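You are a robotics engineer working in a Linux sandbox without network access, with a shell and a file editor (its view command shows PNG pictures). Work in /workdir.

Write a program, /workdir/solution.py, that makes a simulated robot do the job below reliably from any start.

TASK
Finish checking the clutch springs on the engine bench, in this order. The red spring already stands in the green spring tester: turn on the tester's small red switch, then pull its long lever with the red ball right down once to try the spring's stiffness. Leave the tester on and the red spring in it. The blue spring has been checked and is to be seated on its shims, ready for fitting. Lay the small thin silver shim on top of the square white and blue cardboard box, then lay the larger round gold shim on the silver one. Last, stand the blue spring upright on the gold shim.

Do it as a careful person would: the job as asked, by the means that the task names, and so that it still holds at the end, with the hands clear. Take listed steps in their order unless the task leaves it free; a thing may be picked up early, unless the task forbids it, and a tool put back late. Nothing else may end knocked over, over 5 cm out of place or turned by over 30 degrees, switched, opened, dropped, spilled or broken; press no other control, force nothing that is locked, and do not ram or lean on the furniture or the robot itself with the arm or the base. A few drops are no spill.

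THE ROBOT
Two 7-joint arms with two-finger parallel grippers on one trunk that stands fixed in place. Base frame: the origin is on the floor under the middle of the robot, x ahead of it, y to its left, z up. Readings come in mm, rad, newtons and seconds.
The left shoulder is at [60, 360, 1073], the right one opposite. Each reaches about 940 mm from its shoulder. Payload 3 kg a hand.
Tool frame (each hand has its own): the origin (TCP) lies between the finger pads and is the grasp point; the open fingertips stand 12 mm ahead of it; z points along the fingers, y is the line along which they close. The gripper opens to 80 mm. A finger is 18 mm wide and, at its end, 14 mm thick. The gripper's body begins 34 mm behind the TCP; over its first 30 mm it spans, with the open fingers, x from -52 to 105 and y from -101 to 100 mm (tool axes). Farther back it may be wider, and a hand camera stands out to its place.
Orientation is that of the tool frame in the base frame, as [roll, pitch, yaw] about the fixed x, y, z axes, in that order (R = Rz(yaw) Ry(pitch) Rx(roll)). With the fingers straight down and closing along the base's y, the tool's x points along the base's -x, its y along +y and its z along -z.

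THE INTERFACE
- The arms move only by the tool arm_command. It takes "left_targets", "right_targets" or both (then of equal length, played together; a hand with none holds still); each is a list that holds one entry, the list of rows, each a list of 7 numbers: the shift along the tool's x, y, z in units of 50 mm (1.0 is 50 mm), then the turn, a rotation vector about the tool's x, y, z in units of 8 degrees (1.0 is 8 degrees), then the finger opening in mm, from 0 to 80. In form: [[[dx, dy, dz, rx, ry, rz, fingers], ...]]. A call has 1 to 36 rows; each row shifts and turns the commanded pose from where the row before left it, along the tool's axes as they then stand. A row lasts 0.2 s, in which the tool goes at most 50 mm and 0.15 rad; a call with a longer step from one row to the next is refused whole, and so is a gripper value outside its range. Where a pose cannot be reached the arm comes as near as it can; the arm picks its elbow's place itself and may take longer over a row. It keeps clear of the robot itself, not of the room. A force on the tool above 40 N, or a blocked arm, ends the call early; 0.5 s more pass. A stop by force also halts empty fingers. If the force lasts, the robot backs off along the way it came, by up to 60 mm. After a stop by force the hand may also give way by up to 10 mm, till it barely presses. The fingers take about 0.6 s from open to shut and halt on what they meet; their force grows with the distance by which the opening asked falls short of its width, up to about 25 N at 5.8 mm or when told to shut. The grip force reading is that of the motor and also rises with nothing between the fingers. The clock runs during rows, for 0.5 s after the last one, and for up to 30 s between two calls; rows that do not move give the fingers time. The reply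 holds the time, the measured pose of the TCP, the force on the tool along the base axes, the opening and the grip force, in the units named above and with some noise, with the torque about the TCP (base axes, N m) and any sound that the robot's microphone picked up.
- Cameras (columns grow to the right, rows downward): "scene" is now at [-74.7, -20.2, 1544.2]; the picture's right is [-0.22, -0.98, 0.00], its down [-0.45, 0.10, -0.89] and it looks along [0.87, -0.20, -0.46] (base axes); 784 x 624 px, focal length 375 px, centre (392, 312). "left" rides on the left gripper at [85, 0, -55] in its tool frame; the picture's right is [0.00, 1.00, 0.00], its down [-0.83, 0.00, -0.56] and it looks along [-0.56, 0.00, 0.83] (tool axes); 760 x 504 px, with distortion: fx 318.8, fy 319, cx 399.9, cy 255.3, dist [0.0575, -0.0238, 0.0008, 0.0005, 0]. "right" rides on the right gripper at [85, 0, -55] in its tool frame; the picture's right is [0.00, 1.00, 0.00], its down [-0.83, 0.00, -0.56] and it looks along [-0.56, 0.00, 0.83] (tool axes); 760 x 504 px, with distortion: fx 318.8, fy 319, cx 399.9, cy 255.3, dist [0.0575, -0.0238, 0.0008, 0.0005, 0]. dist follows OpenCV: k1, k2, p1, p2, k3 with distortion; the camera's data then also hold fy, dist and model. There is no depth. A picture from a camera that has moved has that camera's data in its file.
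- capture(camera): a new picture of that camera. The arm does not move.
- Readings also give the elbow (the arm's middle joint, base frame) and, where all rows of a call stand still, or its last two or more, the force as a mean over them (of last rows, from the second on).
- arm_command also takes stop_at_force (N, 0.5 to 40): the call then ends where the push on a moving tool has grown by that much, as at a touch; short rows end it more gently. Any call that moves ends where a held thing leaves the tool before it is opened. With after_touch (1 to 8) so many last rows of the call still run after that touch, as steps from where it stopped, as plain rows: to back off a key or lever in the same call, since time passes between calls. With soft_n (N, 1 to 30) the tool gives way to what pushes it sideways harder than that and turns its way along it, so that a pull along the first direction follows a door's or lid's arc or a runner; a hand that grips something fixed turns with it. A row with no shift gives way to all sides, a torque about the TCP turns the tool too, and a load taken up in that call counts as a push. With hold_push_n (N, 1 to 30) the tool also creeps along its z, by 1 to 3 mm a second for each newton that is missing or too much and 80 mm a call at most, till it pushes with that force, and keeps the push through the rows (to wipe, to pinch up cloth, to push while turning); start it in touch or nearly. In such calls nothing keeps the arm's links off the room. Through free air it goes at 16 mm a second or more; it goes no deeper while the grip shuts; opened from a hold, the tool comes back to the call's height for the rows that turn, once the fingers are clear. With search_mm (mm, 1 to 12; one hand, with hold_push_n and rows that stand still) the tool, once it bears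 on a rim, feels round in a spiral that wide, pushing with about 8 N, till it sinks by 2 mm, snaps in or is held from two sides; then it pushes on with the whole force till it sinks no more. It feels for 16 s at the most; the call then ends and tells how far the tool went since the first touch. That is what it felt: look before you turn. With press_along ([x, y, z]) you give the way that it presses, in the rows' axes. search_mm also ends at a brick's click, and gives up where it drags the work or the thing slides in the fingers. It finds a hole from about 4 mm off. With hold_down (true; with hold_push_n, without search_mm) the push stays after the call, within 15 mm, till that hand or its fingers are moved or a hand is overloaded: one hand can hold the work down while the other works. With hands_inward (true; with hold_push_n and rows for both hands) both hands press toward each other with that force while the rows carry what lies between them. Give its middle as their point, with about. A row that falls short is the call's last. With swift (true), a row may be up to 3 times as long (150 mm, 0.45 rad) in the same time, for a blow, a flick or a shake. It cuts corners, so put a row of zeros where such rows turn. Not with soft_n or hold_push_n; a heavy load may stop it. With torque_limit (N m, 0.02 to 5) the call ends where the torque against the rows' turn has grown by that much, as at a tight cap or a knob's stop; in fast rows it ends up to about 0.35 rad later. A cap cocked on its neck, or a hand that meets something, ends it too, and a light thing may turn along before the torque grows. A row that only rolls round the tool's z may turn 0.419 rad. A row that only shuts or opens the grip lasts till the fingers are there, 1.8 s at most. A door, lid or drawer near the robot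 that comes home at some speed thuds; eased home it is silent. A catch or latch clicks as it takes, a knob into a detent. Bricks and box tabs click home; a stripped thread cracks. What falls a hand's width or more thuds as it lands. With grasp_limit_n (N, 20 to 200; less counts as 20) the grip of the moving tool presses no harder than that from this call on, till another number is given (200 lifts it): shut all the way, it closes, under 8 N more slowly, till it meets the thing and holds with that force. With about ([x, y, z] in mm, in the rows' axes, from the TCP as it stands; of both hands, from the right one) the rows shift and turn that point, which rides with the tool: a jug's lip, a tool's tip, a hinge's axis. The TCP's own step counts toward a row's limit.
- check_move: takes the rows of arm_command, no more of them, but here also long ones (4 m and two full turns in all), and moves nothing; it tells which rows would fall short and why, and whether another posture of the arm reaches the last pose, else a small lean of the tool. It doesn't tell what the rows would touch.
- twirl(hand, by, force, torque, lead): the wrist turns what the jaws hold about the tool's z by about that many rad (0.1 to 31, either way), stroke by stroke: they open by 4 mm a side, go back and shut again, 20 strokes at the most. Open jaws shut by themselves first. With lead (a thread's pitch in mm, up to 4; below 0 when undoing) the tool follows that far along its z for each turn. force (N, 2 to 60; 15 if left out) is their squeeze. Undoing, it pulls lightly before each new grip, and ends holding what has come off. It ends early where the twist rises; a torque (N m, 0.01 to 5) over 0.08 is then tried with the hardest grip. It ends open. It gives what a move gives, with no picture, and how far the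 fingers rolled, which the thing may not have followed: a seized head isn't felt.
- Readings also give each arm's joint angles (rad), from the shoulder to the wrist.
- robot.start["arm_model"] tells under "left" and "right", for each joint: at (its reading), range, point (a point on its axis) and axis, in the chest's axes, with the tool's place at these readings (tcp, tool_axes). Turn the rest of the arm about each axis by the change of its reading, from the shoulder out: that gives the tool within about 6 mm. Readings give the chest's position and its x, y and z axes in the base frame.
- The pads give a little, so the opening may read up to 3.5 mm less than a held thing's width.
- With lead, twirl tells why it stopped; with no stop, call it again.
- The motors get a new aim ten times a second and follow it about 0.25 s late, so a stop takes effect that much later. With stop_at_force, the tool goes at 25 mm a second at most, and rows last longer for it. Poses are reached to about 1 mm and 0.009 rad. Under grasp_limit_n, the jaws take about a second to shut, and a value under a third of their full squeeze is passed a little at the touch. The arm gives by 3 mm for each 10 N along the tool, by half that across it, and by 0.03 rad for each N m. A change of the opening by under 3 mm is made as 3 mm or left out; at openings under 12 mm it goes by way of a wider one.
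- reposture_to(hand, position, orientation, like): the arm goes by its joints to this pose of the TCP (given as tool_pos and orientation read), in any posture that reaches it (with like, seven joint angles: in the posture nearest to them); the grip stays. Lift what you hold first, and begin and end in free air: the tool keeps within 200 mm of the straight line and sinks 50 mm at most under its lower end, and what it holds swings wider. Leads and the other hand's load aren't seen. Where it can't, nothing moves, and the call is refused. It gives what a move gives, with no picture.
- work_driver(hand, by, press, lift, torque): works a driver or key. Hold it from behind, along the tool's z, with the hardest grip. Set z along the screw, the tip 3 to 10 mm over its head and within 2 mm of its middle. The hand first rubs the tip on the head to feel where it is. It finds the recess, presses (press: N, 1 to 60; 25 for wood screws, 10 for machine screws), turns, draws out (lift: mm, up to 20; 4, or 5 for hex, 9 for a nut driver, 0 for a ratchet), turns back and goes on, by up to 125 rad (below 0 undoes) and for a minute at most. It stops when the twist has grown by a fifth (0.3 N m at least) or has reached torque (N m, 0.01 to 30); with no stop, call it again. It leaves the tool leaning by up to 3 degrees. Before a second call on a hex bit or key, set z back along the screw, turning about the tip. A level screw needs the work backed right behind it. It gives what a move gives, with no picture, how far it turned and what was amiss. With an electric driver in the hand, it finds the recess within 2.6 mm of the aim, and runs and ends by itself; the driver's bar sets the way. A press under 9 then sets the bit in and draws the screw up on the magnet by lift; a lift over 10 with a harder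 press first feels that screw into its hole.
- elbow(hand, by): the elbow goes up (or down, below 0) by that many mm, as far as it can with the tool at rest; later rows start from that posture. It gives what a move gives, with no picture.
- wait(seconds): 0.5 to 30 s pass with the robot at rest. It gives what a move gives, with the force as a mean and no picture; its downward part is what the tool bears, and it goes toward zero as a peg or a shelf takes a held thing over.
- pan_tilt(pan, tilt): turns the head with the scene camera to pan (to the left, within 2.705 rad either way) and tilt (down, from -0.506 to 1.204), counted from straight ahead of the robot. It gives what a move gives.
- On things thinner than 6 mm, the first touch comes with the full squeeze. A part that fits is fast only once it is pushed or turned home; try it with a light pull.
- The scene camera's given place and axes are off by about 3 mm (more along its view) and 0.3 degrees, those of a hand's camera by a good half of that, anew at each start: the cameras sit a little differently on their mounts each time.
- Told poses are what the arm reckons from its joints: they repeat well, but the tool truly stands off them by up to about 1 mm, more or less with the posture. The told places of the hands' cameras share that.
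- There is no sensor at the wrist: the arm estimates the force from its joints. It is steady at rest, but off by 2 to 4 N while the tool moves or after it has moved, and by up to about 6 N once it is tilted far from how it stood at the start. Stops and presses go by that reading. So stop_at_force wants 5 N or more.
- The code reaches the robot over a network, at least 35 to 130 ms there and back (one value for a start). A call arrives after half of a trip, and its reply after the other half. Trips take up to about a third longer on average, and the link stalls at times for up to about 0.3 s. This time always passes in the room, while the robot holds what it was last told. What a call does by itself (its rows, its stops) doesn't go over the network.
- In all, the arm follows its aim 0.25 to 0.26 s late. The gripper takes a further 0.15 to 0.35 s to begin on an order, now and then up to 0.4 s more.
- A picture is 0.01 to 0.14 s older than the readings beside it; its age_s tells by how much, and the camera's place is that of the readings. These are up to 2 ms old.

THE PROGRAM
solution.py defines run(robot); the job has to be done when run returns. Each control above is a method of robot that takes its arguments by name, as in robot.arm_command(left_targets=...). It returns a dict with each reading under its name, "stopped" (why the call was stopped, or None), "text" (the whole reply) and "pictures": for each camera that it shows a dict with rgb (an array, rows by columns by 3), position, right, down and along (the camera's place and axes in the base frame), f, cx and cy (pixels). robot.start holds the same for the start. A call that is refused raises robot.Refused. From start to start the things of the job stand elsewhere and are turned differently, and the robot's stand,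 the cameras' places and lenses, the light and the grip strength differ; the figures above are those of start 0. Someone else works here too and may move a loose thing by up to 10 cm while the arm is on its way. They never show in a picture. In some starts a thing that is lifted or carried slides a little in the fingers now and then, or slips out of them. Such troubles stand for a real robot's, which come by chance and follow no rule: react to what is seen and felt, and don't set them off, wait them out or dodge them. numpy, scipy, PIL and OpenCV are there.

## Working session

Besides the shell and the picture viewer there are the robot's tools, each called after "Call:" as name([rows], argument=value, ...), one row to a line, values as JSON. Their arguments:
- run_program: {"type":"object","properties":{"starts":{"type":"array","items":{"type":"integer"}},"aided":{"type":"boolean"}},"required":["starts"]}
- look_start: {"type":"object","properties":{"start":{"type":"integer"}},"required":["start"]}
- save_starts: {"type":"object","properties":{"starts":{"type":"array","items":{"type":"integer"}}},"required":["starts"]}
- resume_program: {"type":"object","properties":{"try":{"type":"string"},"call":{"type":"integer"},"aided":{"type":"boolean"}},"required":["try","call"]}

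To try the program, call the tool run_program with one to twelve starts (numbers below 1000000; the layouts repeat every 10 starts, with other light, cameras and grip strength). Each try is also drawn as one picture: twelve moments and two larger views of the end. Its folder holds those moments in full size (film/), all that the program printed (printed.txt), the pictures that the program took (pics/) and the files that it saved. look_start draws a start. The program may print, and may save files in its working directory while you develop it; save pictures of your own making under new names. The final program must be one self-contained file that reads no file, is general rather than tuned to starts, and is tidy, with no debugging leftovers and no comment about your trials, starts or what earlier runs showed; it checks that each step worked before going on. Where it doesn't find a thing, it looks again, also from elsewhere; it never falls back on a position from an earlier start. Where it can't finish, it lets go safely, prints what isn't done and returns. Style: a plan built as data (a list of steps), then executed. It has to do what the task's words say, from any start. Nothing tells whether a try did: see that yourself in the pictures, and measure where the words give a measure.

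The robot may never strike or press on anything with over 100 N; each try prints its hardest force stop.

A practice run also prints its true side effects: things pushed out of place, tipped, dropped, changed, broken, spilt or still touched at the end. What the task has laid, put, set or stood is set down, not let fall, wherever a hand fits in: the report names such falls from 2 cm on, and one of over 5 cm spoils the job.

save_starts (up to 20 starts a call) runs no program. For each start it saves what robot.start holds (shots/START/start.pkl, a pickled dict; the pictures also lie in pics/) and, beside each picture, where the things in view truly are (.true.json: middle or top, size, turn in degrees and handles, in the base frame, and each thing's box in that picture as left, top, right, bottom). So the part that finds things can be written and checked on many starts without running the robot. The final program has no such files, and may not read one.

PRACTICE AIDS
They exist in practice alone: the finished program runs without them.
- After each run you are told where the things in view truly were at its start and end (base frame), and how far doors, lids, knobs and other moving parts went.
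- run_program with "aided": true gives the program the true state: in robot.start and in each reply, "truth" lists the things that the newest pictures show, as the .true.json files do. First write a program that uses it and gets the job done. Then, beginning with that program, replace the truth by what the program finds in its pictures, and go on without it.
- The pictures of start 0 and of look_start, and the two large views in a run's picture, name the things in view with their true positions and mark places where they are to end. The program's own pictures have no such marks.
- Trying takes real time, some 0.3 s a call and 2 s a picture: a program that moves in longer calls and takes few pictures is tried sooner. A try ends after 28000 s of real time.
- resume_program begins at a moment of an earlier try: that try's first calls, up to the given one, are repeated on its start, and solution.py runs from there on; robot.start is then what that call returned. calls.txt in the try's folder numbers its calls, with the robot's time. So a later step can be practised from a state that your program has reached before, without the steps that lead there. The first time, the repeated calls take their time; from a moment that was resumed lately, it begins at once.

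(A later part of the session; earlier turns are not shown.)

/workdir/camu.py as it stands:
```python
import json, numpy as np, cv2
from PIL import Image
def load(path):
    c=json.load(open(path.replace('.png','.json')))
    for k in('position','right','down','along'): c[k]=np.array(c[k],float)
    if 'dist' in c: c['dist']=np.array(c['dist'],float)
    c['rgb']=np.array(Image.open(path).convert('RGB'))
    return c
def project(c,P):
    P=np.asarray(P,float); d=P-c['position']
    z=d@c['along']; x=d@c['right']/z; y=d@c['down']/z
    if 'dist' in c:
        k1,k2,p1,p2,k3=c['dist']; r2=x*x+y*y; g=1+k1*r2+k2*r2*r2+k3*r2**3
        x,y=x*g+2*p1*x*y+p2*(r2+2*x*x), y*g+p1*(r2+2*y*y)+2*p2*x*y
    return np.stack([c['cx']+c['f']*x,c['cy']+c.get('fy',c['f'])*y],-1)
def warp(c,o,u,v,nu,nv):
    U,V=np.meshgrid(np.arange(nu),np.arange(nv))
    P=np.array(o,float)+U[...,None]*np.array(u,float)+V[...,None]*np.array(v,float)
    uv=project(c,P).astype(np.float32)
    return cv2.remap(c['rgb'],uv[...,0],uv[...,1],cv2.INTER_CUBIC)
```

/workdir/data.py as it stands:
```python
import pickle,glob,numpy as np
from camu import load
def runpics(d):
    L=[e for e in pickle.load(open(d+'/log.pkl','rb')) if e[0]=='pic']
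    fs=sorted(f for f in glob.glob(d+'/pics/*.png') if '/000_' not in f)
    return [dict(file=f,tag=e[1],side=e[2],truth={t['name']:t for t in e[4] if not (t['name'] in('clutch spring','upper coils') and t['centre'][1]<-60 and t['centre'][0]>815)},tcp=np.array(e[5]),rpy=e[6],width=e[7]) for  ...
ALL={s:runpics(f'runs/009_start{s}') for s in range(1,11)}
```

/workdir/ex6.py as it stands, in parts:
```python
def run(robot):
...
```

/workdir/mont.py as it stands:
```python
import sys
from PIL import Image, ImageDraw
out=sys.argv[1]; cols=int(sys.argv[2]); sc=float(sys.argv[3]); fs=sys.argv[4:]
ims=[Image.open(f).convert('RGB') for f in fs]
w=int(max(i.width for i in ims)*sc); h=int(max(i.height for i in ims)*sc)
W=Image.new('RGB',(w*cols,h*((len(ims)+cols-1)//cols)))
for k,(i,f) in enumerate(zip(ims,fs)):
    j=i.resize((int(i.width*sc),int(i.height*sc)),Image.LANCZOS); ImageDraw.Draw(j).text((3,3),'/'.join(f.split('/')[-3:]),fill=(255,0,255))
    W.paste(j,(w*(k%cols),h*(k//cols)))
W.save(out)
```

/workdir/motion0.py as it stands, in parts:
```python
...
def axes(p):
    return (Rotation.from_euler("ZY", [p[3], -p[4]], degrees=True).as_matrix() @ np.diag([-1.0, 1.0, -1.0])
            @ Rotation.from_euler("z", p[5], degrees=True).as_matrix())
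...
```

View /workdir/v/a.png

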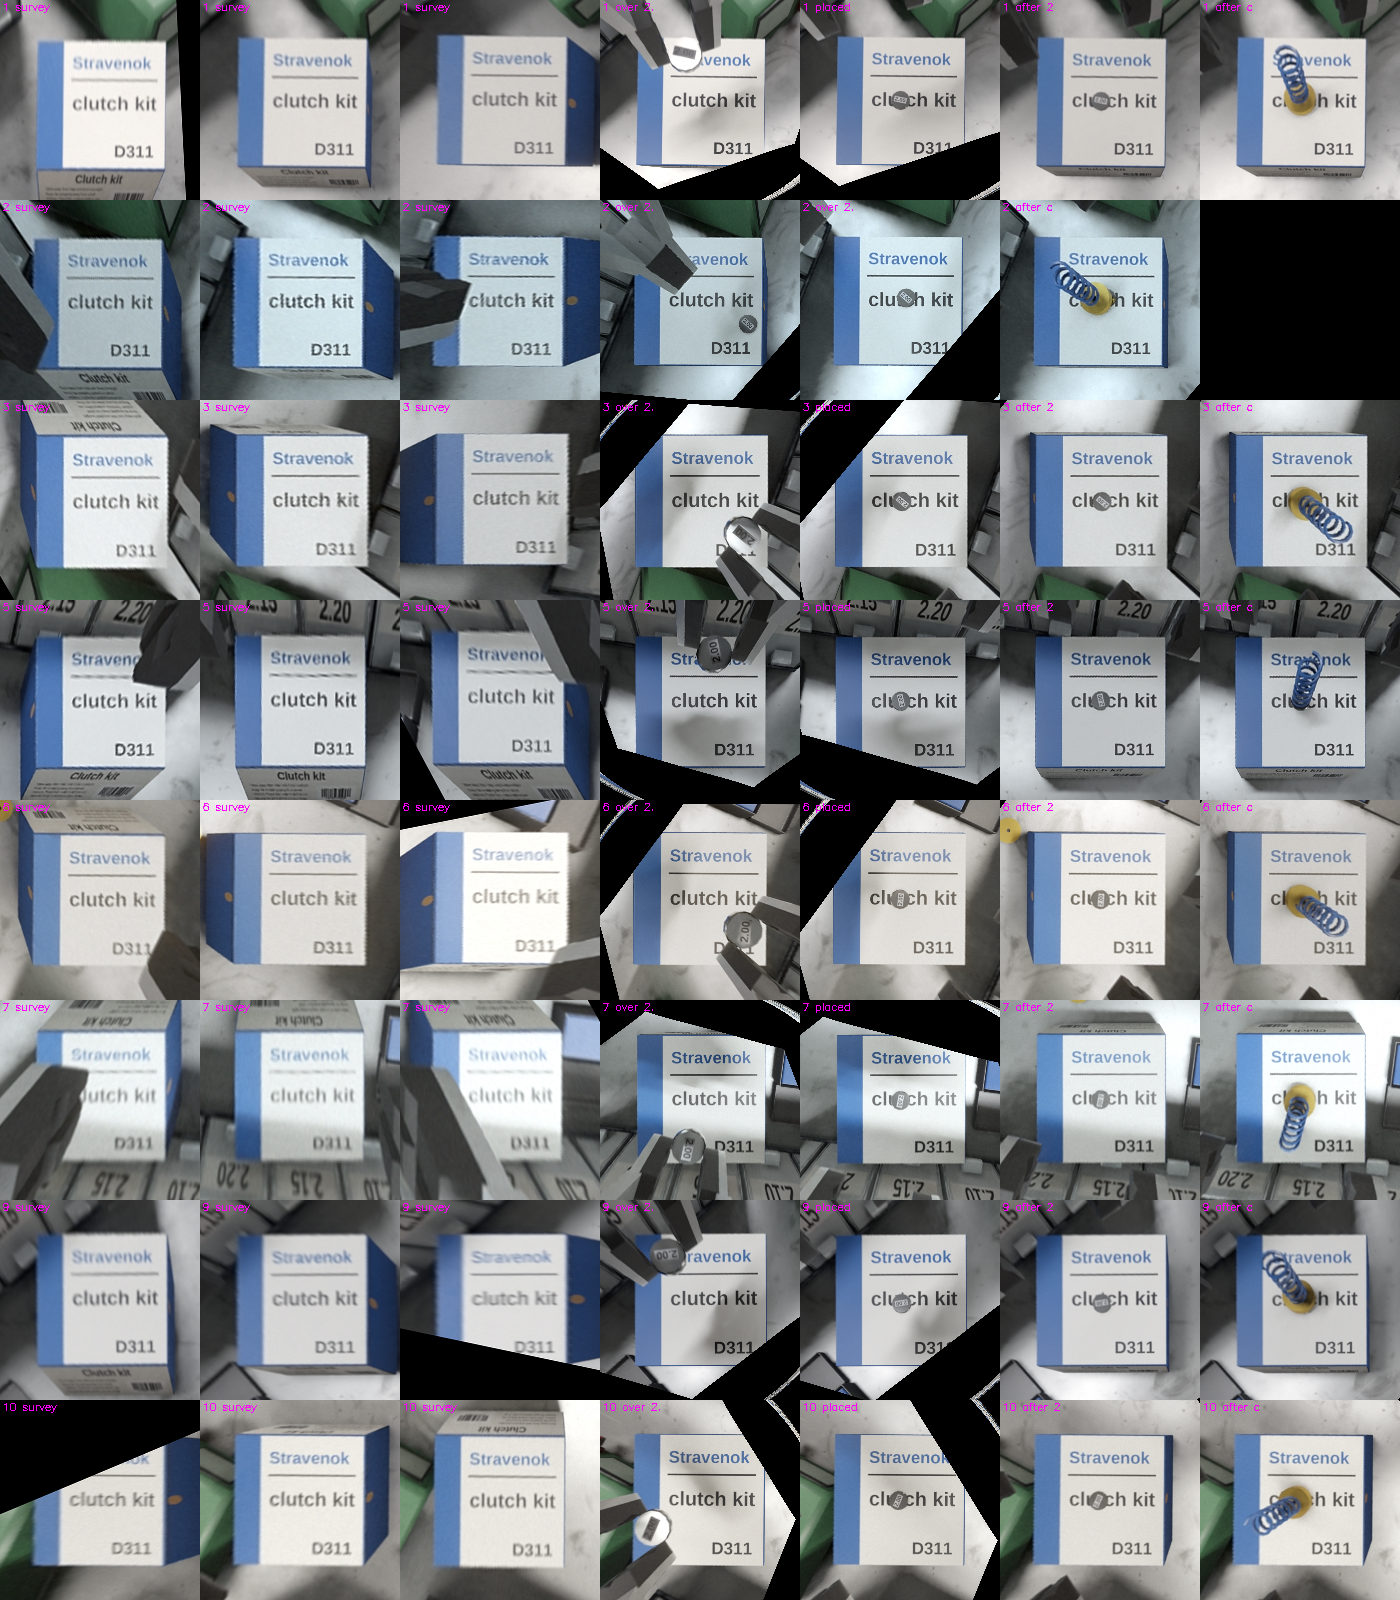

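```bash
cd /workdir; cat ex5.py | head -70; for r in 005 006 007; do echo == $r; tail -n 28 runs/${r}_start0/printed.txt | cut -c1-170; done
```

```text
def run(robot):
    b=Bot(robot); h='left'
    def st(c='left'):
        b.cap(c)
        print('    ',[(t['name'][-12:],t['centre'],t.get('tilt')) for t in b.tr if any(k in t['name'] for k in('shim','clutch','coils'))])
        snd=[l for l in b.last['text'].split('\n') if not l.startswith(('left_','right_','t:','chest','head','right joints','left joints'))]
        if snd: print('    TEXT',snd)
        return {t['name']:np.array(t['centre']) for t in b.tr if t['centre'][0]<800}
    R=tool_R(0,0)
    b.go('right',[350,-420,1350],R)
    box=np.array([691,-5,930.])
    for name,p,w,zg,zp,yaw in (('2.00 mm valve shim',[636,173],38,None,930,30),('ride height shim',[533,-55],54,None,932,0),('clutch spring',[513,-182],50,903,938,-30)):
        R=tool_R(yaw,0)
        b.go(h,[*p,1020],R,w=w); T=st(); p=T[name][:2]
        b.go(h,[*p,955],R); T=st(); p=T[name][:2]
        if zg is None:
            b.go(h,[*p,897],R,step=15)
            b.go(h,[*p,886],R,step=1,stop_at_force=5)
        else: b.go(h,[*p,zg],R,step=15)
        z0=b.pose(h)[0][2]
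        st()
        b.grip(h,0,1); st()
        b.go(h,[*p,z0+30],R,step=10); st()
        b.go(h,[*p,z0+90],R,step=20)
        b.go(h,[*box[:2],z0+90],R,step=25); st()
        b.go(h,[*box[:2],z0+zp-880+4],R,step=10); st()
        b.go(h,[*box[:2],z0+zp-880-6],R,step=0.7,stop_at_force=5); st()
        b.grip(h,w,2); st()
        b.go(h,[*box[:2],1020],R,step=15); st()
    st('scene')
== 005
go right [ 632.2 -215.  1114.6] -> [ 632.3 -215.1 1115.4] rot err 0.18 F [5.1, 3.0, 20.6] w 32.6 stop None t 54.3
grip right 0 32.6 25.1 [632.3, -215.1, 1115.4] F [5.3, 2.9, 20.6]
[0.11, 0.24, 0.28]
     [('spring tester switch', 90.0), ('spring tester lever', 65.3), ('spring tester ram', 44.9), ('upper coils', 8.9), ('upper coils', -0.0)]
go right [ 631.2 -215.  1106.9] -> [ 631.1 -215.1 1107.4] rot err 0.15 F [6.1, 3.0, 23.7] w 32.6 stop None t 56.6
grip right 0 32.6 24.9 [631.1, -215.1, 1107.4] F [6.7, 3.1, 23.6]
[-0.1, 0.39, 0.19]
     [('spring tester switch', 90.0), ('spring tester lever', 67.4), ('spring tester ram', 46.3), ('upper coils', 10.3), ('upper coils', -0.0)]
go right [ 630.7 -215.  1103.1] -> [ 630.6 -215.2 1103.5] rot err 0.3 F [7.0, 4.8, 24.9] w 32.6 stop None t 58.9
grip right 0 32.6 25.0 [630.6, -215.2, 1103.5] F [7.1, 4.6, 24.6]
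[-0.21, 0.39, -0.03]
     [('spring tester switch', 90.0), ('spring tester lever', 68.3), ('spring tester ram', 47.0), ('upper coils', 10.9), ('upper coils', -0.0)]
go right [ 630.4 -215.  1099.3] -> [ 630.2 -215.  1099.9] rot err 0.38 F [5.2, 2.4, 25.0] w 32.9 stop None t 61.1
grip right 0 32.6 24.8 [630.2, -215.0, 1099.9] F [5.8, 2.2, 25.0]
[-0.23, 0.15, -0.13]
     [('spring tester switch', 90.0), ('spring tester lever', 69.2), ('spring tester ram', 47.6), ('upper coils', 11.5), ('upper coils', -0.0)]
go right [ 630.  -215.  1095.5] -> [ 629.8 -215.1 1095.3] rot err 0.35 F [2.5, 1.8, 26.5] w 32.6 stop None t 63.4
grip right 0 32.6 24.4 [629.8, -215.1, 1095.3] F [3.2, 2.0, 26.5]
[-0.16, 0.17, -0.04]
     [('spring tester switch', 90.0), ('spring tester lever', 70.1), ('spring tester ram', 48.2), ('upper coils', 12.1), ('upper coils', -0.0)]
go right [ 629.8 -215.  1091.6] -> [ 629.5 -215.2 1092.6] rot err 0.15 F [3.4, 2.5, 26.8] w 32.6 stop None t 65.6
grip right 0 32.6 24.9 [629.5, -215.2, 1092.5] F [3.9, 2.6, 26.5]
[-0.33, 0.04, -0.05]
     [('spring tester switch', 90.0), ('spring tester lever', 70.7), ('spring tester ram', 48.6), ('upper coils', 12.5), ('upper coils', -0.0)]
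go right [ 629.5 -215.  1083.9] -> [ 628.6 -214.9 1083.5] rot err 0.17 F [4.6, -0.1, 27.0] w 32.6 stop None t 67.9
grip right 0 32.4 24.6 [628.6, -214.9, 1083.4] F [4.2, 0.3, 26.8]
[-0.19, 0.1, 0.06]
     [('spring tester switch', 90.0), ('spring tester lever', 70.6), ('spring tester ram', 48.6), ('upper coils', 12.5), ('upper coils', -0.0)]
== 006
go right [ 718.7 -215.  1359.9] -> [ 719.1 -215.9 1360. ] rot err 0.3 F [-0.5, 1.0, 0.2] w 60.2 stop None t 35.0
     [('spring tester switch', 90.0), ('spring tester lever', -0.0), ('spring tester ram', -0.0), ('upper coils', -0.0)] [133.1, -342.1, 1391.0] [0.264, -0.024, -0.023, 1
go right [ 793. -215. 1293.] -> [ 793.6 -215.  1292.6] rot err 0.2 F [-0.5, 0.3, -0.3] w 60.2 stop None t 36.8
     [('spring tester switch', 90.0), ('spring tester lever', -0.0), ('spring tester ram', -0.0), ('upper coils', -0.0)] [200.0, -328.1, 1366.0] [0.241, 0.201, -0.035, 1.
grip right 37 37.2 0.0 [793.4, -215.0, 1292.5] F [-0.6, 0.2, -0.2]
     [('spring tester switch', 90.0), ('spring tester lever', -0.0), ('spring tester ram', -0.0), ('upper coils', -0.0)] [200.0, -328.1, 1366.0] [0.241, 0.201, -0.035, 1.
go right [ 723.6 -215.  1260.7] -> [ 723.4 -214.6 1263.7] rot err 0.45 F [3.2, 1.5, 4.5] w 38.2 stop None t 40.4
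     [('spring tester switch', 90.0), ('spring tester lever', 18.6), ('spring tester ram', 12.8), ('upper coils', -0.0), ('upper coils', -0.0)] [135.2, -347.0, 1391.0] [0
go right [ 659.1 -215.  1190.3] -> [ 655.8 -214.5 1193.3] rot err 0.67 F [-6.7, 1.8, 10.7] w 38.9 stop None t 42.3
     [('spring tester switch', 90.0), ('spring tester lever', 43.5), ('spring tester ram', 29.9), ('upper coils', -0.0), ('upper coils', -0.0)] [98.8, -354.1, 1397.2] [0.
go right [ 637.  -215.  1137.1] -> [ 636.5 -215.3 1139.1] rot err 0.47 F [-7.8, 2.1, 17.8] w 40.1 stop None t 44.1
     [('spring tester switch', 90.0), ('spring tester lever', 58.3), ('spring tester ram', 40.1), ('upper coils', -0.0), ('upper coils', 4.4)] [94.9, -351.9, 1398.0] [0.3
go right [ 632.2 -215.  1114.6] -> [ 630.8 -215.  1117.4] rot err 0.39 F [-11.7, 1.2, 21.9] w 41.5 stop None t 45.7
     [('spring tester switch', 90.0), ('spring tester lever', 63.8), ('spring tester ram', 43.9), ('upper coils', -0.0), ('upper coils', 8.0)] [99.2, -348.8, 1397.0] [0.3
go right [ 630.4 -215.  1099.3] -> [ 631.3 -215.1 1116.9] rot err 0.14 F [11.5, 5.5, 18.2] w 45.8 stop stopped in row 2 (right hand): the force on the tool passed its lim
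     [('spring tester switch', 90.0), ('spring tester lever', 62.3), ('spring tester ram', 42.8), ('upper coils', -0.0), ('upper coils', 7.0)] [99.2, -348.8, 1397.0] [0.3
    TEXT ['stops so far: 1, the hardest at 40 N', 'stopped in row 2 (right hand): the force on the tool passed its limit at 40 N (the readings are from after the stop); t
go right [ 793. -215. 1293.] -> [ 793.  -214.5 1287.4] rot err 0.25 F [1.9, 1.3, 6.9] w 38.2 stop None t 51.4
     [('spring tester switch', 90.0), ('spring tester lever', 0.7), ('spring tester ram', 0.4), ('upper coils', -0.0)] [201.0, -330.1, 1365.9] [0.215, 0.201, -0.005, 1.58
    TEXT ['stops so far: 1, the hardest at 40 N']
grip right 60 60.5 0.1 [793.6, -214.9, 1287.8] F [0.4, 1.0, -0.5]
go right [ 718.7 -215.  1359.9] -> [ 720.9 -214.1 1355.7] rot err 0.68 F [0.1, 1.3, 0.2] w 60.5 stop None t 55.6
     [('spring tester switch', 90.0), ('spring tester lever', -0.0), ('spring tester ram', -0.0), ('upper coils', -0.0)] [135.0, -340.9, 1390.0] [0.23, -0.016, 0.012, 1.6
    TEXT ['stops so far: 1, the hardest at 40 N']
== 007
go right [ 631.4 -214.2 1109.4] -> [ 631.  -214.1 1109.8] rot err 0.36 F [2.7, 3.5, 21.3] w 41.5 stop None t 63.6
     [('witch', 90.0), ('lever', 65.9), ('r ram', 45.3), ('coils', -0.0), ('coils', 9.3)] [0.141, -0.122, 0.141, 2.368, -2.623, 0.583, 1.19]
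go right [ 630.5 -214.1 1106. ] -> [ 631.1 -214.2 1106.7] rot err 0.63 F [3.6, 3.5, 23.1] w 41.5 stop None t 65.0
     [('witch', 90.0), ('lever', 66.6), ('r ram', 45.8), ('coils', -0.0), ('coils', 9.8)] [0.147, -0.117, 0.145, 2.388, -2.648, 0.639, 1.215]
go right [ 630.8 -214.2 1102.9] -> [ 630.4 -214.1 1103.8] rot err 0.26 F [2.7, 3.2, 24.1] w 41.8 stop None t 66.4
     [('witch', 90.0), ('lever', 67.5), ('r ram', 46.4), ('coils', -0.0), ('coils', 10.4)] [0.148, -0.113, 0.147, 2.393, -2.651, 0.649, 1.22]
go right [ 630.  -214.1 1100. ] -> [ 630.1 -214.3 1099.4] rot err 0.25 F [2.4, 2.6, 25.3] w 42.0 stop None t 67.8
     [('witch', 90.0), ('lever', 68.5), ('coils', -0.0), ('r ram', 47.1), ('coils', 11.0)] [0.15, -0.106, 0.15, 2.409, -2.665, 0.689, 1.236]
go right [ 629.8 -214.3 1095.6] -> [ 629.8 -214.2 1095.9] rot err 0.15 F [4.8, 2.9, 25.5] w 42.2 stop None t 69.1
     [('witch', 90.0), ('lever', 69.4), ('coils', -0.0), ('r ram', 47.7), ('coils', 11.6)] [0.154, -0.099, 0.152, 2.423, -2.679, 0.733, 1.255]
go right [ 630.1 -214.2 1092. ] -> [ 629.7 -214.2 1092.3] rot err 0.3 F [2.1, 2.3, 27.4] w 42.5 stop None t 70.5
     [('witch', 90.0), ('lever', 70.3), ('coils', -0.0), ('r ram', 48.3), ('coils', 12.2)] [0.155, -0.091, 0.155, 2.435, -2.69, 0.773, 1.267]
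go right [ 629.6 -214.2 1088.4] -> [ 629.7 -214.  1088.9] rot err 0.24 F [2.8, 3.0, 28.3] w 42.7 stop None t 71.9
     [('witch', 90.0), ('lever', 71.1), ('coils', -0.0), ('r ram', 48.9), ('coils', 12.8)] [0.159, -0.082, 0.157, 2.443, -2.698, 0.805, 1.279]
go right [ 629.9 -214.  1085. ] -> [ 629.5 -214.1 1085.5] rot err 0.22 F [1.0, 1.1, 28.7] w 42.7 stop None t 73.2
     [('witch', 90.0), ('lever', 72.0), ('coils', -0.0), ('r ram', 49.5), ('coils', 13.3)] [0.159, -0.073, 0.159, 2.452, -2.707, 0.838, 1.285]
go right [ 629.5 -214.1 1081.6] -> [ 629.2 -214.3 1082. ] rot err 0.38 F [0.8, 1.2, 30.6] w 43.0 stop None t 74.6
     [('witch', 90.0), ('lever', 72.8), ('coils', -0.0), ('r ram', 50.1), ('coils', 13.9)] [0.161, -0.065, 0.161, 2.459, -2.712, 0.864, 1.292]
go right [ 629.3 -214.3 1078.1] -> [ 629.8 -214.  1080.8] rot err 0.42 F [1.8, 2.4, 35.0] w 43.7 stop None t 76.5
     [('witch', 90.0), ('lever', 73.1), ('coils', -0.0), ('r ram', 50.3), ('coils', 14.0)] [0.164, -0.054, 0.162, 2.47, -2.723, 0.909, 1.312]
[('witch', 90.0), ('lever', 73.1), ('coils', -0.0), ('r ram', 50.2), ('coils', 14.0)]
go right [ 793. -215. 1293.] -> [ 631.9 -214.1 1089.9] rot err 42.91 F [1.7, 0.7, 23.4] w 59.5 stop stopped in row 2 (right hand): the force on the tool passed its limit 
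     [('witch', 90.0), ('lever', 68.7), ('coils', -0.0), ('r ram', 47.2), ('coils', 11.1)] [0.161, -0.072, 0.161, 2.456, -2.714, 0.874, 1.295]
    TEXT ['stops so far: 1, the hardest at 41 N', 'stopped in row 2 (right hand): the force on the tool passed its limit at 41 N (the readings are from after the stop); t
grip right 60 63.8 10.0 [633.6, -214.1, 1099.6] F [1.4, 3.5, 21.0]
go right [ 718.7 -215.  1359.9] -> [ 721.7 -214.2 1337.1] rot err 1.41 F [0.0, 0.9, 0.2] w 60.0 stop None t 82.8
     [('witch', 90.0), ('lever', -0.0), ('r ram', -0.0), ('coils', -0.0)] [0.36, -0.016, -0.117, 1.719, -0.297, 0.66, -1.171]
    TEXT ['stops so far: 1, the hardest at 41 N']
```

```bash
cd /workdir; python3 - <<'E'
from data import *
from camu import *
from scipy.spatial.transform import Rotation
import subprocess
# in-hand drift
for s in range(1,11):
    out=[]
    for p in ALL[s]:
        k,_,n=p['tag'].partition(' ')
        if k in('lifted','over') and p['width']>10 and n in p['truth']:
            R=Rotation.from_euler('xyz',p['rpy']).as_matrix()
            out.append((n[:4],k[0],(R.T@(np.array(p['truth'][n]['centre'])-p['tcp'])).round().astype(int).tolist(),p['truth'][n]['tilt']))
    print(s,' '.join(f'{a}.{b}{c}t{d}' for a,b,c,d in out))
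fs=[p['file'] for s in (1,7) for p in ALL[s] if p['tag'] in('knob1','knob2','ball1','ball2')]+[p['file'] for p in ALL[3] if p['tag'] in ('over clutch spring','over ride height shim','look clutch spring','hover clutch spring')]
subprocess.run(['python3','mont.py','v/a.png','4','0.62']+fs)
E
```

```text
1 2.00.l[4, 0, 11]t0 2.00.o[5, 0, 12]t0 ride.l[4, 0, 10]t1 ride.o[4, 0, 10]t0 clut.l[2, 0, 10]t0 clut.o[2, 1, 11]t0
2 2.00.l[7, 0, 12]t0 2.00.l[3, 0, 12]t1 ride.l[4, -1, 10]t1 ride.o[4, 0, 10]t1 clut.l[12, 0, 11]t0 clut.o[11, 0, 11]t0
3 2.00.l[4, 0, 12]t0 2.00.o[4, 1, 12]t0 ride.l[4, 0, 10]t0 ride.o[4, 1, 10]t0 clut.l[-1, 0, 10]t0 clut.o[0, 1, 10]t0
4 2.00.l[3, 0, 12]t0 2.00.o[3, 0, 12]t0 ride.l[4, -1, 10]t0 ride.o[3, 0, 10]t1 clut.l[1, -1, 11]t0 clut.o[1, -1, 11]t0
5 2.00.l[7, 0, 11]t1 2.00.o[7, 0, 11]t1 clut.l[1, 0, 10]t1 clut.o[1, 0, 9]t1
6 2.00.l[4, 0, 11]t0 2.00.o[3, 0, 11]t1 ride.l[3, 0, 10]t0 ride.o[4, 0, 10]t0 clut.l[1, 0, 10]t0 clut.o[2, -1, 10]t0
7 2.00.l[4, 0, 11]t0 2.00.o[4, 0, 12]t1 ride.l[4, 0, 11]t0 ride.o[4, 0, 10]t0 clut.l[1, 0, 11]t90 clut.o[1, 0, 11]t90
8 2.00.l[2, 0, 12]t1 2.00.o[3, 1, 12]t1 ride.l[4, 0, 10]t0 ride.o[3, 0, 11]t0 clut.l[0, 0, 11]t0 clut.o[0, 0, 11]t0
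9 2.00.l[1, 0, 12]t0 2.00.o[2, 0, 12]t1 ride.l[4, 0, 9]t0 ride.o[3, 0, 10]t0 clut.l[1, 0, 10]t0 clut.o[2, 0, 12]t2
10 2.00.l[4, 0, 11]t1 2.00.o[4, 0, 11]t0 ride.l[2, 0, 13]t0 ride.o[2, 0, 13]t0 clut.l[2, 1, 10]t1 clut.o[1, 1, 10]t0
```

View /workdir/v/a.png

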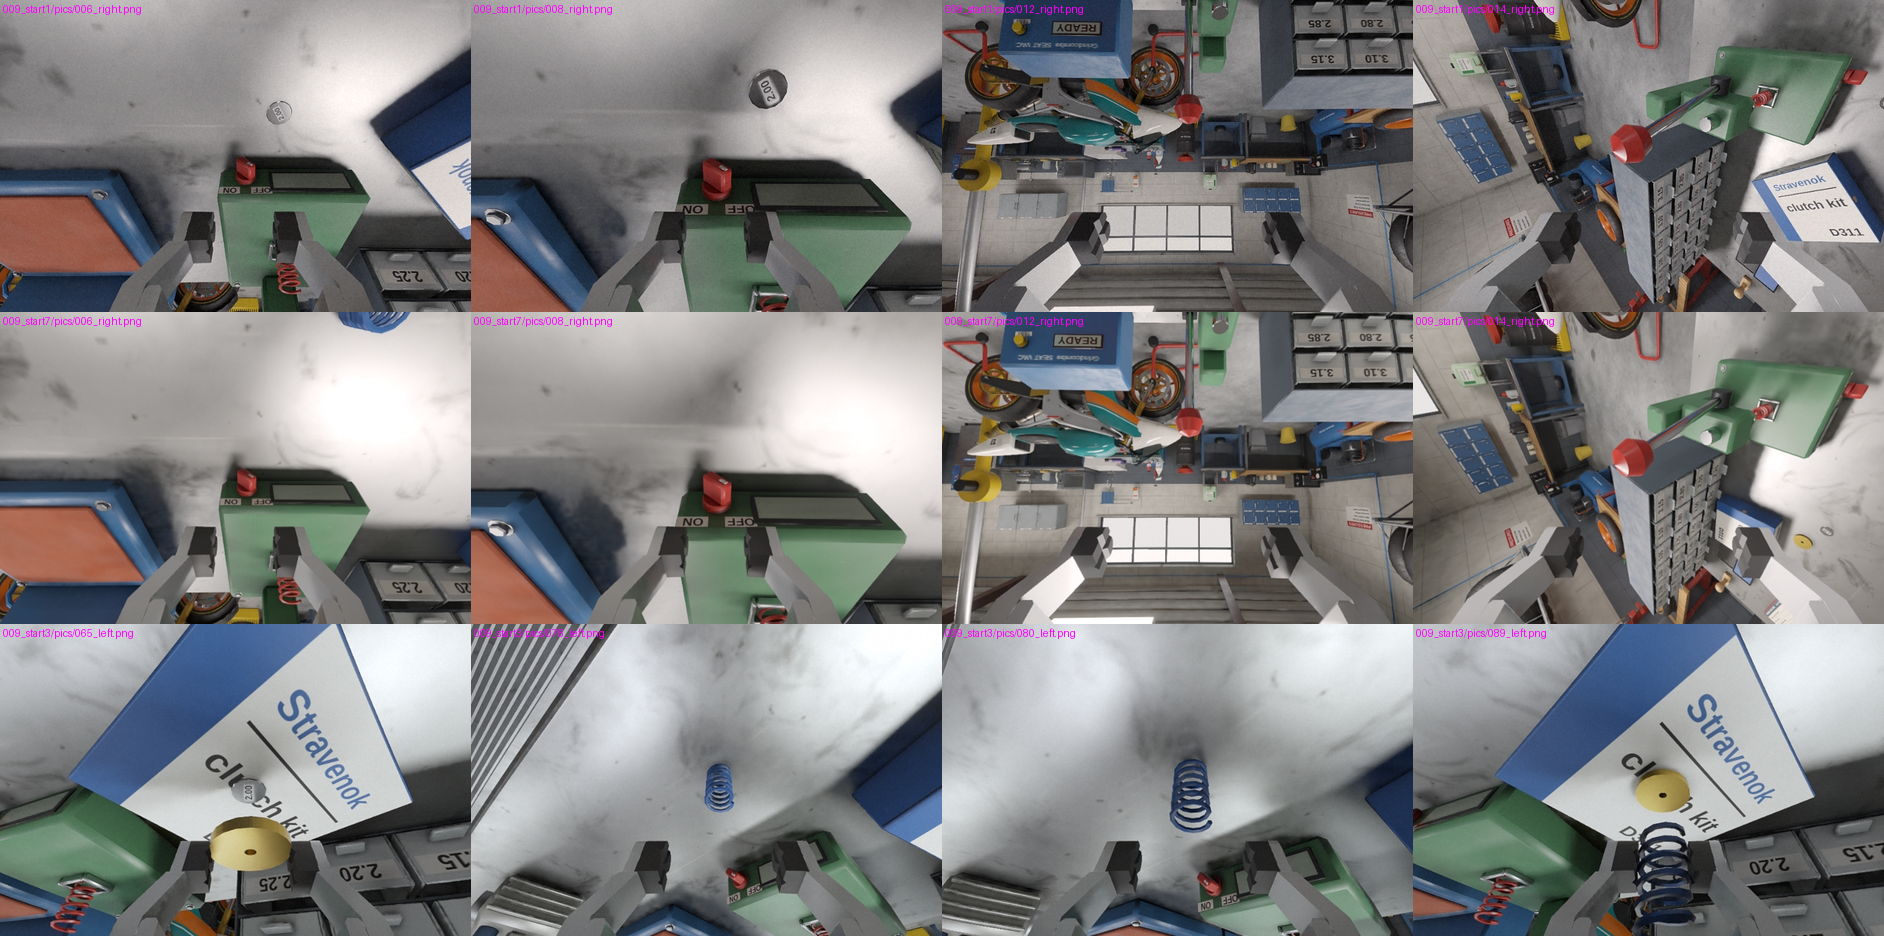

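```bash
cd /workdir; cat > part_head.py <<'E'
"""Checks the red clutch spring on the tester and seats the blue spring on its shims.

Lengths are in mm, angles in degrees and forces in newtons, all in the robot's base frame.
"""
from collections import namedtuple
from itertools import product

import cv2
import numpy as np
from scipy.optimize import minimize
from scipy.spatial.transform import Rotation

# ------------------------------------------------------------------ sizes of the things

BENCH = 880.0
UP = np.array([0.0, 0.0, 1.0])

Thing = namedtuple("Thing", "name radius height colour")
BOX = Thing("box", 85.0, 50.0, "blue")
SILVER = Thing("silver shim", 12.0, 2.0, "grey")
GOLD = Thing("gold shim", 19.5, 6.0, "yellow")
SPRING = Thing("blue spring", 12.5, 50.0, "blue")

# Rectangles are (x0, x1, y0, y1). The box's origin is its middle; the tester's origin is on
# the bench under the root of its switch, with x running back into the tester.
BOX_TOP = (-85, 85, -85, 85)
BOX_BAND = (-85, -51, -85, 85)
BOX_BRAND = (-37, 69, 44, 63)
BOX_TEXT = [(-38, 73, 28, 32), (-36, 73, -9, 8), (19, 70, -74, -59)]
TESTER_BASE, TESTER_BASE_HEIGHT = (0, 200, -18, 118), 45.0
TESTER_COLUMN, TESTER_HEIGHT = (65, 200, -15, 90), 420.0
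SWITCH = np.array([0.0, 0.0, 22.0])
LEVER_PIVOT = np.array([120.0, 5.0, 200.0])
LEVER_LENGTH, LEVER_REST, BALL_RADIUS = 220.5, 15.0, 17.0

Place = namedtuple("Place", "origin yaw")
Sighting = namedtuple("Sighting", "centre axis score")


class Trouble(Exception):
    """A step cannot be completed."""


def turn(axis, degrees):
    return Rotation.from_euler(axis, degrees, degrees=True).as_matrix()


def heading(degrees):
    return turn("z", degrees)[:, 0]


def bearing(vector):
    return np.degrees(np.arctan2(vector[1], vector[0]))


def at(point, z):
    return np.array([point[0], point[1], z])


def apart(a, b):
    """Horizontal distance between two points."""
    return np.hypot(a[0] - b[0], a[1] - b[1])


def to_base(place, points):
    return place.origin + np.asarray(points, float) @ turn("z", place.yaw).T


def to_local(place, points):
    return (np.asarray(points, float) - place.origin) @ turn("z", place.yaw)


def corners(rect, *heights):
    return np.array(list(product(rect[:2], rect[2:], heights)), float)


def outside(rect, points):
    """Horizontal distance of points from a rectangle, below zero within it."""
    dx = np.maximum(rect[0] - points[..., 0], points[..., 0] - rect[1])
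    dy = np.maximum(rect[2] - points[..., 1], points[..., 1] - rect[3])
    return np.hypot(np.maximum(dx, 0), np.maximum(dy, 0)) + np.minimum(np.maximum(dx, dy), 0)


def cylinder(centre, axis, radius, length):
    """Points on both rims of a cylinder."""
    u = np.cross(axis, [0.48, 0.6, 0.64])
    u /= np.linalg.norm(u)
    angles = np.linspace(0, 2 * np.pi, 24, endpoint=False)[:, None]
    rim = centre + radius * (np.cos(angles) * u + np.sin(angles) * np.cross(axis, u))
    return np.vstack([rim - axis * length / 2, rim + axis * length / 2])


def grid(centre, half, step):
    """A level square of points; rows run along x and columns along y."""
    ticks = np.arange(-round(half / step), round(half / step) + 1) * step
    x, y = np.meshgrid(ticks, ticks, indexing="ij")
    return np.dstack([x, y, np.zeros_like(x)]) + centre

E
cat > part_vision.py <<'E'

# ------------------------------------------------------------------ seeing

def ramp(value, low, high):
    return np.clip((value - low) / (high - low), 0, 1).astype(np.float32)


def disc(diameter):
    size = 2 * int(diameter / 2) + 1
    return cv2.getStructuringElement(cv2.MORPH_ELLIPSE, (size, size))


class View:
    """A hand camera's picture as white-balanced colour maps, with the fingers masked out."""

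    def __init__(self, picture, tcp, tool, width):
        self.picture = picture
        self.eye = np.array(picture["position"], float)
        self.axes = np.array([picture[key] for key in ("right", "down", "along")], float)
        rgb = cv2.GaussianBlur(picture["rgb"].astype(np.float32), (0, 0), 0.7) + 1
        top = rgb.max(axis=2)
        greys = rgb[(top > 50) & (top < 245) & (rgb.min(axis=2) > 0.7 * top)]
        if len(greys):
            rgb /= np.median(greys / greys.mean(axis=1, keepdims=True), axis=0)
        r, g, b = rgb.transpose(2, 0, 1)
        self.light = np.log(rgb.mean(axis=2) + 15)
        self.colours = {
            "blue": ramp((b - r) / (b + r + 12), 0.10, 0.22) * (b > g),
            "yellow": ramp((np.minimum(g, 2.2 * g - 1.2 * r + 0.25 * (r - b)) - b) / (g + b + 12), 0.07, 0.17),
            "red": ramp((r - np.maximum(g, b)) / (r + g + 12), 0.15, 0.33),
            "green": ramp((g - np.maximum(r, b)) / (g + r + 12), 0.04, 0.10),
        }
        self.colours["grey"] = 1 - np.max(list(self.colours.values()), axis=0)
        fingers = []
        for side in (-1, 1):
            tip = corners((-10, 10, side * (width / 2 - 1), side * (width / 2 + 16)), -8, 13)
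            root = corners((-13, 13, side * (width / 2 + 2), side * (width / 2 + 30)), -40)
            fingers.append(tcp + np.vstack([tip, root]) @ tool.T)
        self.clear = 1 - self.cover(fingers)

    def pixels(self, points):
        """Where points show in the picture; points well out of sight fall outside of it."""
        camera = self.picture
        local = (points - self.eye) @ self.axes.T
        depth = np.maximum(local[..., 2], np.hypot(local[..., 0], local[..., 1]) / 1.7 + 1e-6)
        x, y = local[..., 0] / depth, local[..., 1] / depth
        k1, k2, p1, p2, k3 = camera.get("dist", np.zeros(5))
        r2 = x * x + y * y
        gain = 1 + r2 * (k1 + r2 * (k2 + r2 * k3))
        u = x * gain + 2 * p1 * x * y + p2 * (r2 + 2 * x * x)
        v = y * gain + 2 * p2 * x * y + p1 * (r2 + 2 * y * y)
        return np.stack([camera["cx"] + camera["f"] * u,
                         camera["cy"] + camera.get("fy", camera["f"]) * v], axis=-1).astype(np.float32)

    def sample(self, points, *maps):
        """The values that maps of the picture have at a grid of points."""
        where = self.pixels(points)
        return [cv2.remap(values, where, None, cv2.INTER_LINEAR) for values in maps]

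    def cover(self, solids, window=None):
        """How much of each pixel the convex solids cover, in a window (left, top, width, height)."""
        left, top, width, height = window or (0, 0, *self.light.shape[::-1])
        fine = 3 if window else 1
        canvas = np.zeros((height * fine, width * fine), np.uint8)
        for points in solids:
            outline = (cv2.convexHull(self.pixels(points)) - (left, top) + 0.5) * fine - 0.5
            cv2.fillConvexPoly(canvas, np.round(outline * 16).astype(np.int32), 255, cv2.LINE_8, 4)
        return cv2.resize(canvas, (width, height), interpolation=cv2.INTER_AREA).astype(np.float32) / 255

    def scale(self, point):
        """Pixels per mm at a point."""
        return self.picture["f"] / max((point - self.eye) @ self.axes[2], 40.0)

    def sees(self, point):
        return self.sample(point[None, None], self.clear)[0].item() > 0.5

    def slopes(self, points, step):
        """The slope of the log brightness per mm over a level grid, as complex numbers."""
        light, clear = self.sample(points, self.light, self.clear)
        clear = cv2.erode((clear > 0.99).astype(np.float32), disc(7))
        dx, dy = np.gradient(cv2.GaussianBlur(light, (0, 0), 0.9), step)
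        return (dx + 1j * dy) * clear, clear


def peaks(scores, spacing, least, count):
    """Indices of the highest local maxima."""
    tops = np.argwhere((scores >= cv2.dilate(scores, disc(spacing))) & (scores > least))
    return sorted(map(tuple, tops), key=lambda index: -scores[index])[:count]


def match_layout(views, layers, centre, half, yaws, step):
    """Finds a pattern of rectangles; layers are (feature, height, [(rectangle, weight)])."""
    reach = max(np.hypot(*corners(rect, 0)[:, :2].T).max() for _, _, parts in layers for rect, _ in parts)
    pattern_points = grid(np.zeros(3), reach + step, step)
    margin = len(pattern_points) // 2
    points = grid(at(centre, BENCH), (round(half / step) + margin) * step, step)
    found = []
    for feature, height, _ in layers:
        total = weight = 1e-6
        for view in views:
            values, clear = view.sample(points + height * UP, feature(view), view.clear)
            clear = clear / np.linalg.norm(points - view.eye, axis=2) ** 2 * 1e5
            total, weight = total + values * clear, weight + clear
        found.append((total / weight).astype(np.float32))
    best = (-1.0, None)
    for yaw in yaws:
        local = pattern_points @ turn("z", yaw)
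        scores = 0
        for values, (_, _, parts) in zip(found, layers):
            shapes = [(ramp(-outside(rect, local), -step / 2, step / 2), w) for rect, w in parts]
            support = np.max([shape for shape, _ in shapes], axis=0)
            pattern = sum(shape * w for shape, w in shapes)
            pattern = pattern - support * pattern.sum() / support.sum()
            mean, square = (cv2.matchTemplate(v, support, cv2.TM_CCORR) for v in (values, values ** 2))
            spread = np.maximum(square - mean ** 2 / support.sum(), 0) + 0.002 * support.sum()
            scores = scores + cv2.matchTemplate(values, pattern, cv2.TM_CCORR) / np.sqrt(spread * (pattern ** 2).sum())
        row, column = np.unravel_index(scores.argmax(), scores.shape)
        if scores[row, column] / len(layers) > best[0]:
            best = (scores[row, column] / len(layers), Place(points[row + margin, column + margin], yaw))
    return best


def find_layout(views, layers, centre, half, yaws, least):
    """A coarse search for a pattern, then a fine one; None if it is not there."""
    _, place = match_layout(views, layers, centre, half, yaws, 4.0)
    score, place = match_layout(views, layers, place.origin, 8, place.yaw + np.arange(-4, 4.1, 0.5), 1.0)
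    return place if score > least else None


def blue(view):
    return view.colours["blue"]


def green(view):
    return view.colours["green"]


def red(view):
    return view.colours["red"]


def ink(view):
    """Thin dark strokes, as of print."""
    width = 7 * view.picture["f"] / (view.eye[2] - BENCH - BOX.height)
    strokes = cv2.morphologyEx(view.light, cv2.MORPH_BLACKHAT, disc(width))
    return cv2.GaussianBlur(ramp(strokes, 0.05, 0.4), (0, 0), width / 4)


BOX_LAYOUT = [
    (blue, BOX.height, [(BOX_TOP, 0), (BOX_BAND, 1), (BOX_BRAND, 0.4)]),
    (ink, BOX.height, [((-48, 82, -82, 82), 0), (BOX_BRAND, 0.7)] + [(rect, 1) for rect in BOX_TEXT]),
]
TESTER_LAYOUT = [
    (green, TESTER_BASE_HEIGHT, [((0, 130, -45, 145), 0), ((0, 130, -18, 118), 1)]),
    (red, SWITCH[2], [((-50, 25, -35, 35), 0), ((-24, 3, -10, 10), 1)]),
]


def fit_outline(views, masks, solids, start, strides):
    """Fits the outline of solids(parameters) to a (colour, known) pair of masks in each view.

    Returns the parameters and the mean overlap, from 0 to 1.
    """
    start, patches = np.array(start, float), []
    points = np.vstack(solids(start))
    for view, (colour, known) in zip(views, masks):
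        where, margin = view.pixels(points), 14 * view.scale(points.mean(axis=0))
        left, top = np.maximum(where.min(axis=0) - margin, 0).astype(int)
        right, bottom = np.minimum(where.max(axis=0) + margin, known.shape[::-1]).astype(int)
        if right > left and bottom > top:
            window, known = (left, top, right - left, bottom - top), known[top:bottom, left:right]
            area = max(cv2.contourArea(cv2.convexHull(where)), 1.0)
            if (view.cover(solids(start), window) * known).sum() > 0.35 * area:
                patches.append((view, window, known, colour[top:bottom, left:right] * known))
    if not patches:
        return start, 0.0

    def mismatch(offsets):
        shapes, overlaps = solids(start + offsets * strides), []
        for view, window, known, colour in patches:
            cover = view.cover(shapes, window) * known
            shared = np.minimum(cover, colour).sum()
            overlaps.append(shared / (cover.sum() + colour.sum() - shared + 1e-6))
        return -np.mean(overlaps)

    simplex = np.vstack([np.zeros(len(start)), np.eye(len(start))])
    best = minimize(mismatch, simplex[0], method="Nelder-Mead",
                    options={"initial_simplex": simplex, "xatol": 0.03, "fatol": 1e-3, "maxfev": 200})
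    return start + best.x * strides, -best.fun

E
cat > t_box.py <<'E'
import time,sys
exec(open('part_head.py').read()+open('part_vision.py').read())
from data import *
from camu import load
def V(p): return View(load(p['file']),p['tcp'],Rotation.from_euler('xyz',p['rpy']).as_matrix(),p['width'])
def fl(views,layers,centre,half,yaws):
    s0,place=match_layout(views,layers,centre,half,yaws,4.0)
    s,place=match_layout(views,layers,place.origin,8,place.yaw+np.arange(-4,4.1,.5),1.0)
    return s0,s,place
if __name__=='__main__':
  for s in range(1,11):
    P=ALL[s]; t0=time.time()
    k=np.array(P[1]['truth']['spring tester switch']['pivot'])
    s0,sc,pl=fl([V(P[0])],TESTER_LAYOUT,[700,-200],300,range(-30,31,5))
    print(s,'tester %.2f %.2f'%(s0,sc),(pl.origin-k)[:2].round(1),pl.yaw,'%.1fs'%(time.time()-t0),end=' | '); t0=time.time()
    sv=[V(p) for p in P if p['tag']=='survey']; b=[p['truth']['clutch kit box'] for p in P if 'clutch kit box' in p['truth']][0]
    s0,sc,pl=fl(sv,BOX_LAYOUT,[700,170],400,range(0,360,5))
    print('box %.2f %.2f'%(s0,sc),(pl.origin-b['centre'])[:2].round(1),(pl.yaw-b['yaw']+180)%360-180,'%.1fs'%(time.time()-t0),end=' | ')
    for p in P:
        if p['tag'].startswith('over') :
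            s0,sc,q=fl([V(p)],BOX_LAYOUT,pl.origin,20,[pl.yaw]); print('%.2f'%sc,(q.origin-b['centre'])[:2].round(),end=' ')
    print()
E
python3 t_box.py
```

```text
1 tester 0.67 0.67 [ 0. -4.] -1.0 0.8s | box 0.80 0.82 [-1. -1.] -0.5 1.1s | 0.58 [ 1. -4.] 0.54 [ 1. -2.] 0.57 [ 0. -2.] 
2 tester 0.63 0.64 [3. 1.] 0.0 0.7s | box 0.85 0.86 [4. 2.] 0.0 1.2s | 0.47 [4. 0.] 0.71 [ 4. -1.] 0.45 [6. 3.] 0.52 [3. 0.] 
3 tester 0.69 0.68 [-3.  0.] 3.0 0.7s | box 0.87 0.85 [1. 2.] 0.0 1.1s | 0.55 [0. 1.] 0.59 [0. 2.] 0.56 [0. 2.] 
4 tester 0.69 0.68 [-2. -2.] 0.0 0.7s | box 0.83 0.82 [-1. -1.] 0.0 1.1s | 0.50 [ 1. -1.] 0.44 [ 1. -2.] 0.49 [ 0. -1.] 
5 tester 0.61 0.59 [ 0. -2.] -6.0 0.7s | box 0.85 0.83 [1. 1.] 0.5 1.1s | 0.55 [ 0. -1.] 0.57 [ 0. -1.] 
6 tester 0.60 0.58 [-2. -5.] -26.5 0.6s | box 0.85 0.83 [-3.  2.] 0.0 1.1s | 0.59 [-3.  3.] 0.62 [-3.  3.] 0.62 [-3.  4.] 
7 tester 0.66 0.66 [ 5. -4.] -1.0 0.7s | box 0.76 0.77 [-7. -2.] 0.5 1.1s | 0.55 [-2.  2.] 0.67 [-2.  1.] 0.46 [-2.  2.] 
8 tester 0.72 0.70 [6. 3.] 5.5 0.7s | box 0.84 0.83 [1. 1.] 0.5 1.1s | 0.51 [-1.  3.] 0.56 [-1.  3.] 0.55 [-1.  3.] 
9 tester 0.62 0.60 [-1. -7.] -25.5 0.7s | box 0.83 0.83 [ 2. -3.] 0.5 1.1s | 0.59 [ 4. -1.] 0.51 [3. 0.] 0.55 [ 2. -1.] 
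10 tester 0.69 0.68 [6. 1.] 2.5 0.7s | box 0.84 0.85 [ 0. -2.] -0.5 1.1s | 0.50 [-1. -4.] 0.43 [-1. -4.] 0.59 [-1. -4.] 
```

```bash
cd /workdir; cat > t_v.py <<'E'
from t_box import *
from camu import warp
from PIL import Image
rows=[]
for s in (6,9):
    P=ALL[s]; k=np.array(P[1]['truth']['spring tester switch']['pivot']); row=[]
    for p,z in ((P[0],880),(P[0],925),(P[0],950),(P[1],880),(P[1],925)):
        c=load(p['file']); w=warp(c,[k[0]+200,k[1]+170,z],[0,-0.667,0],[-0.667,0,0],360,390).copy()
        for x in (0,100): cv2.line(w,(0,int((200-x)*1.5)),(360,int((200-x)*1.5)),(255,255,0))
        for y in (0,50,100): cv2.line(w,(int((170-y)*1.5),0),(int((170-y)*1.5),390),(255,255,0))
        row.append(w)
    rows.append(np.hstack(row))
v=V(ALL[6][0]); 
m=np.dstack([v.colours['red']+v.colours['yellow'],v.colours['green']+v.colours['yellow'],v.colours['blue']]).clip(0,1)*255*(0.4+0.6*v.clear[...,None])+40*(1-v.clear[...,None])
r=np.zeros((504,1800,3)); r[:,:760]=m; r[:,760:1520]=v.picture['rgb']*(0.5+0.5*v.clear[...,None]); rows.append(r.clip(0,255).astype(np.uint8))
Image.fromarray(np.vstack(rows)).save('v/a.png')
E
python3 t_v.py
```

```text
(no output)
```

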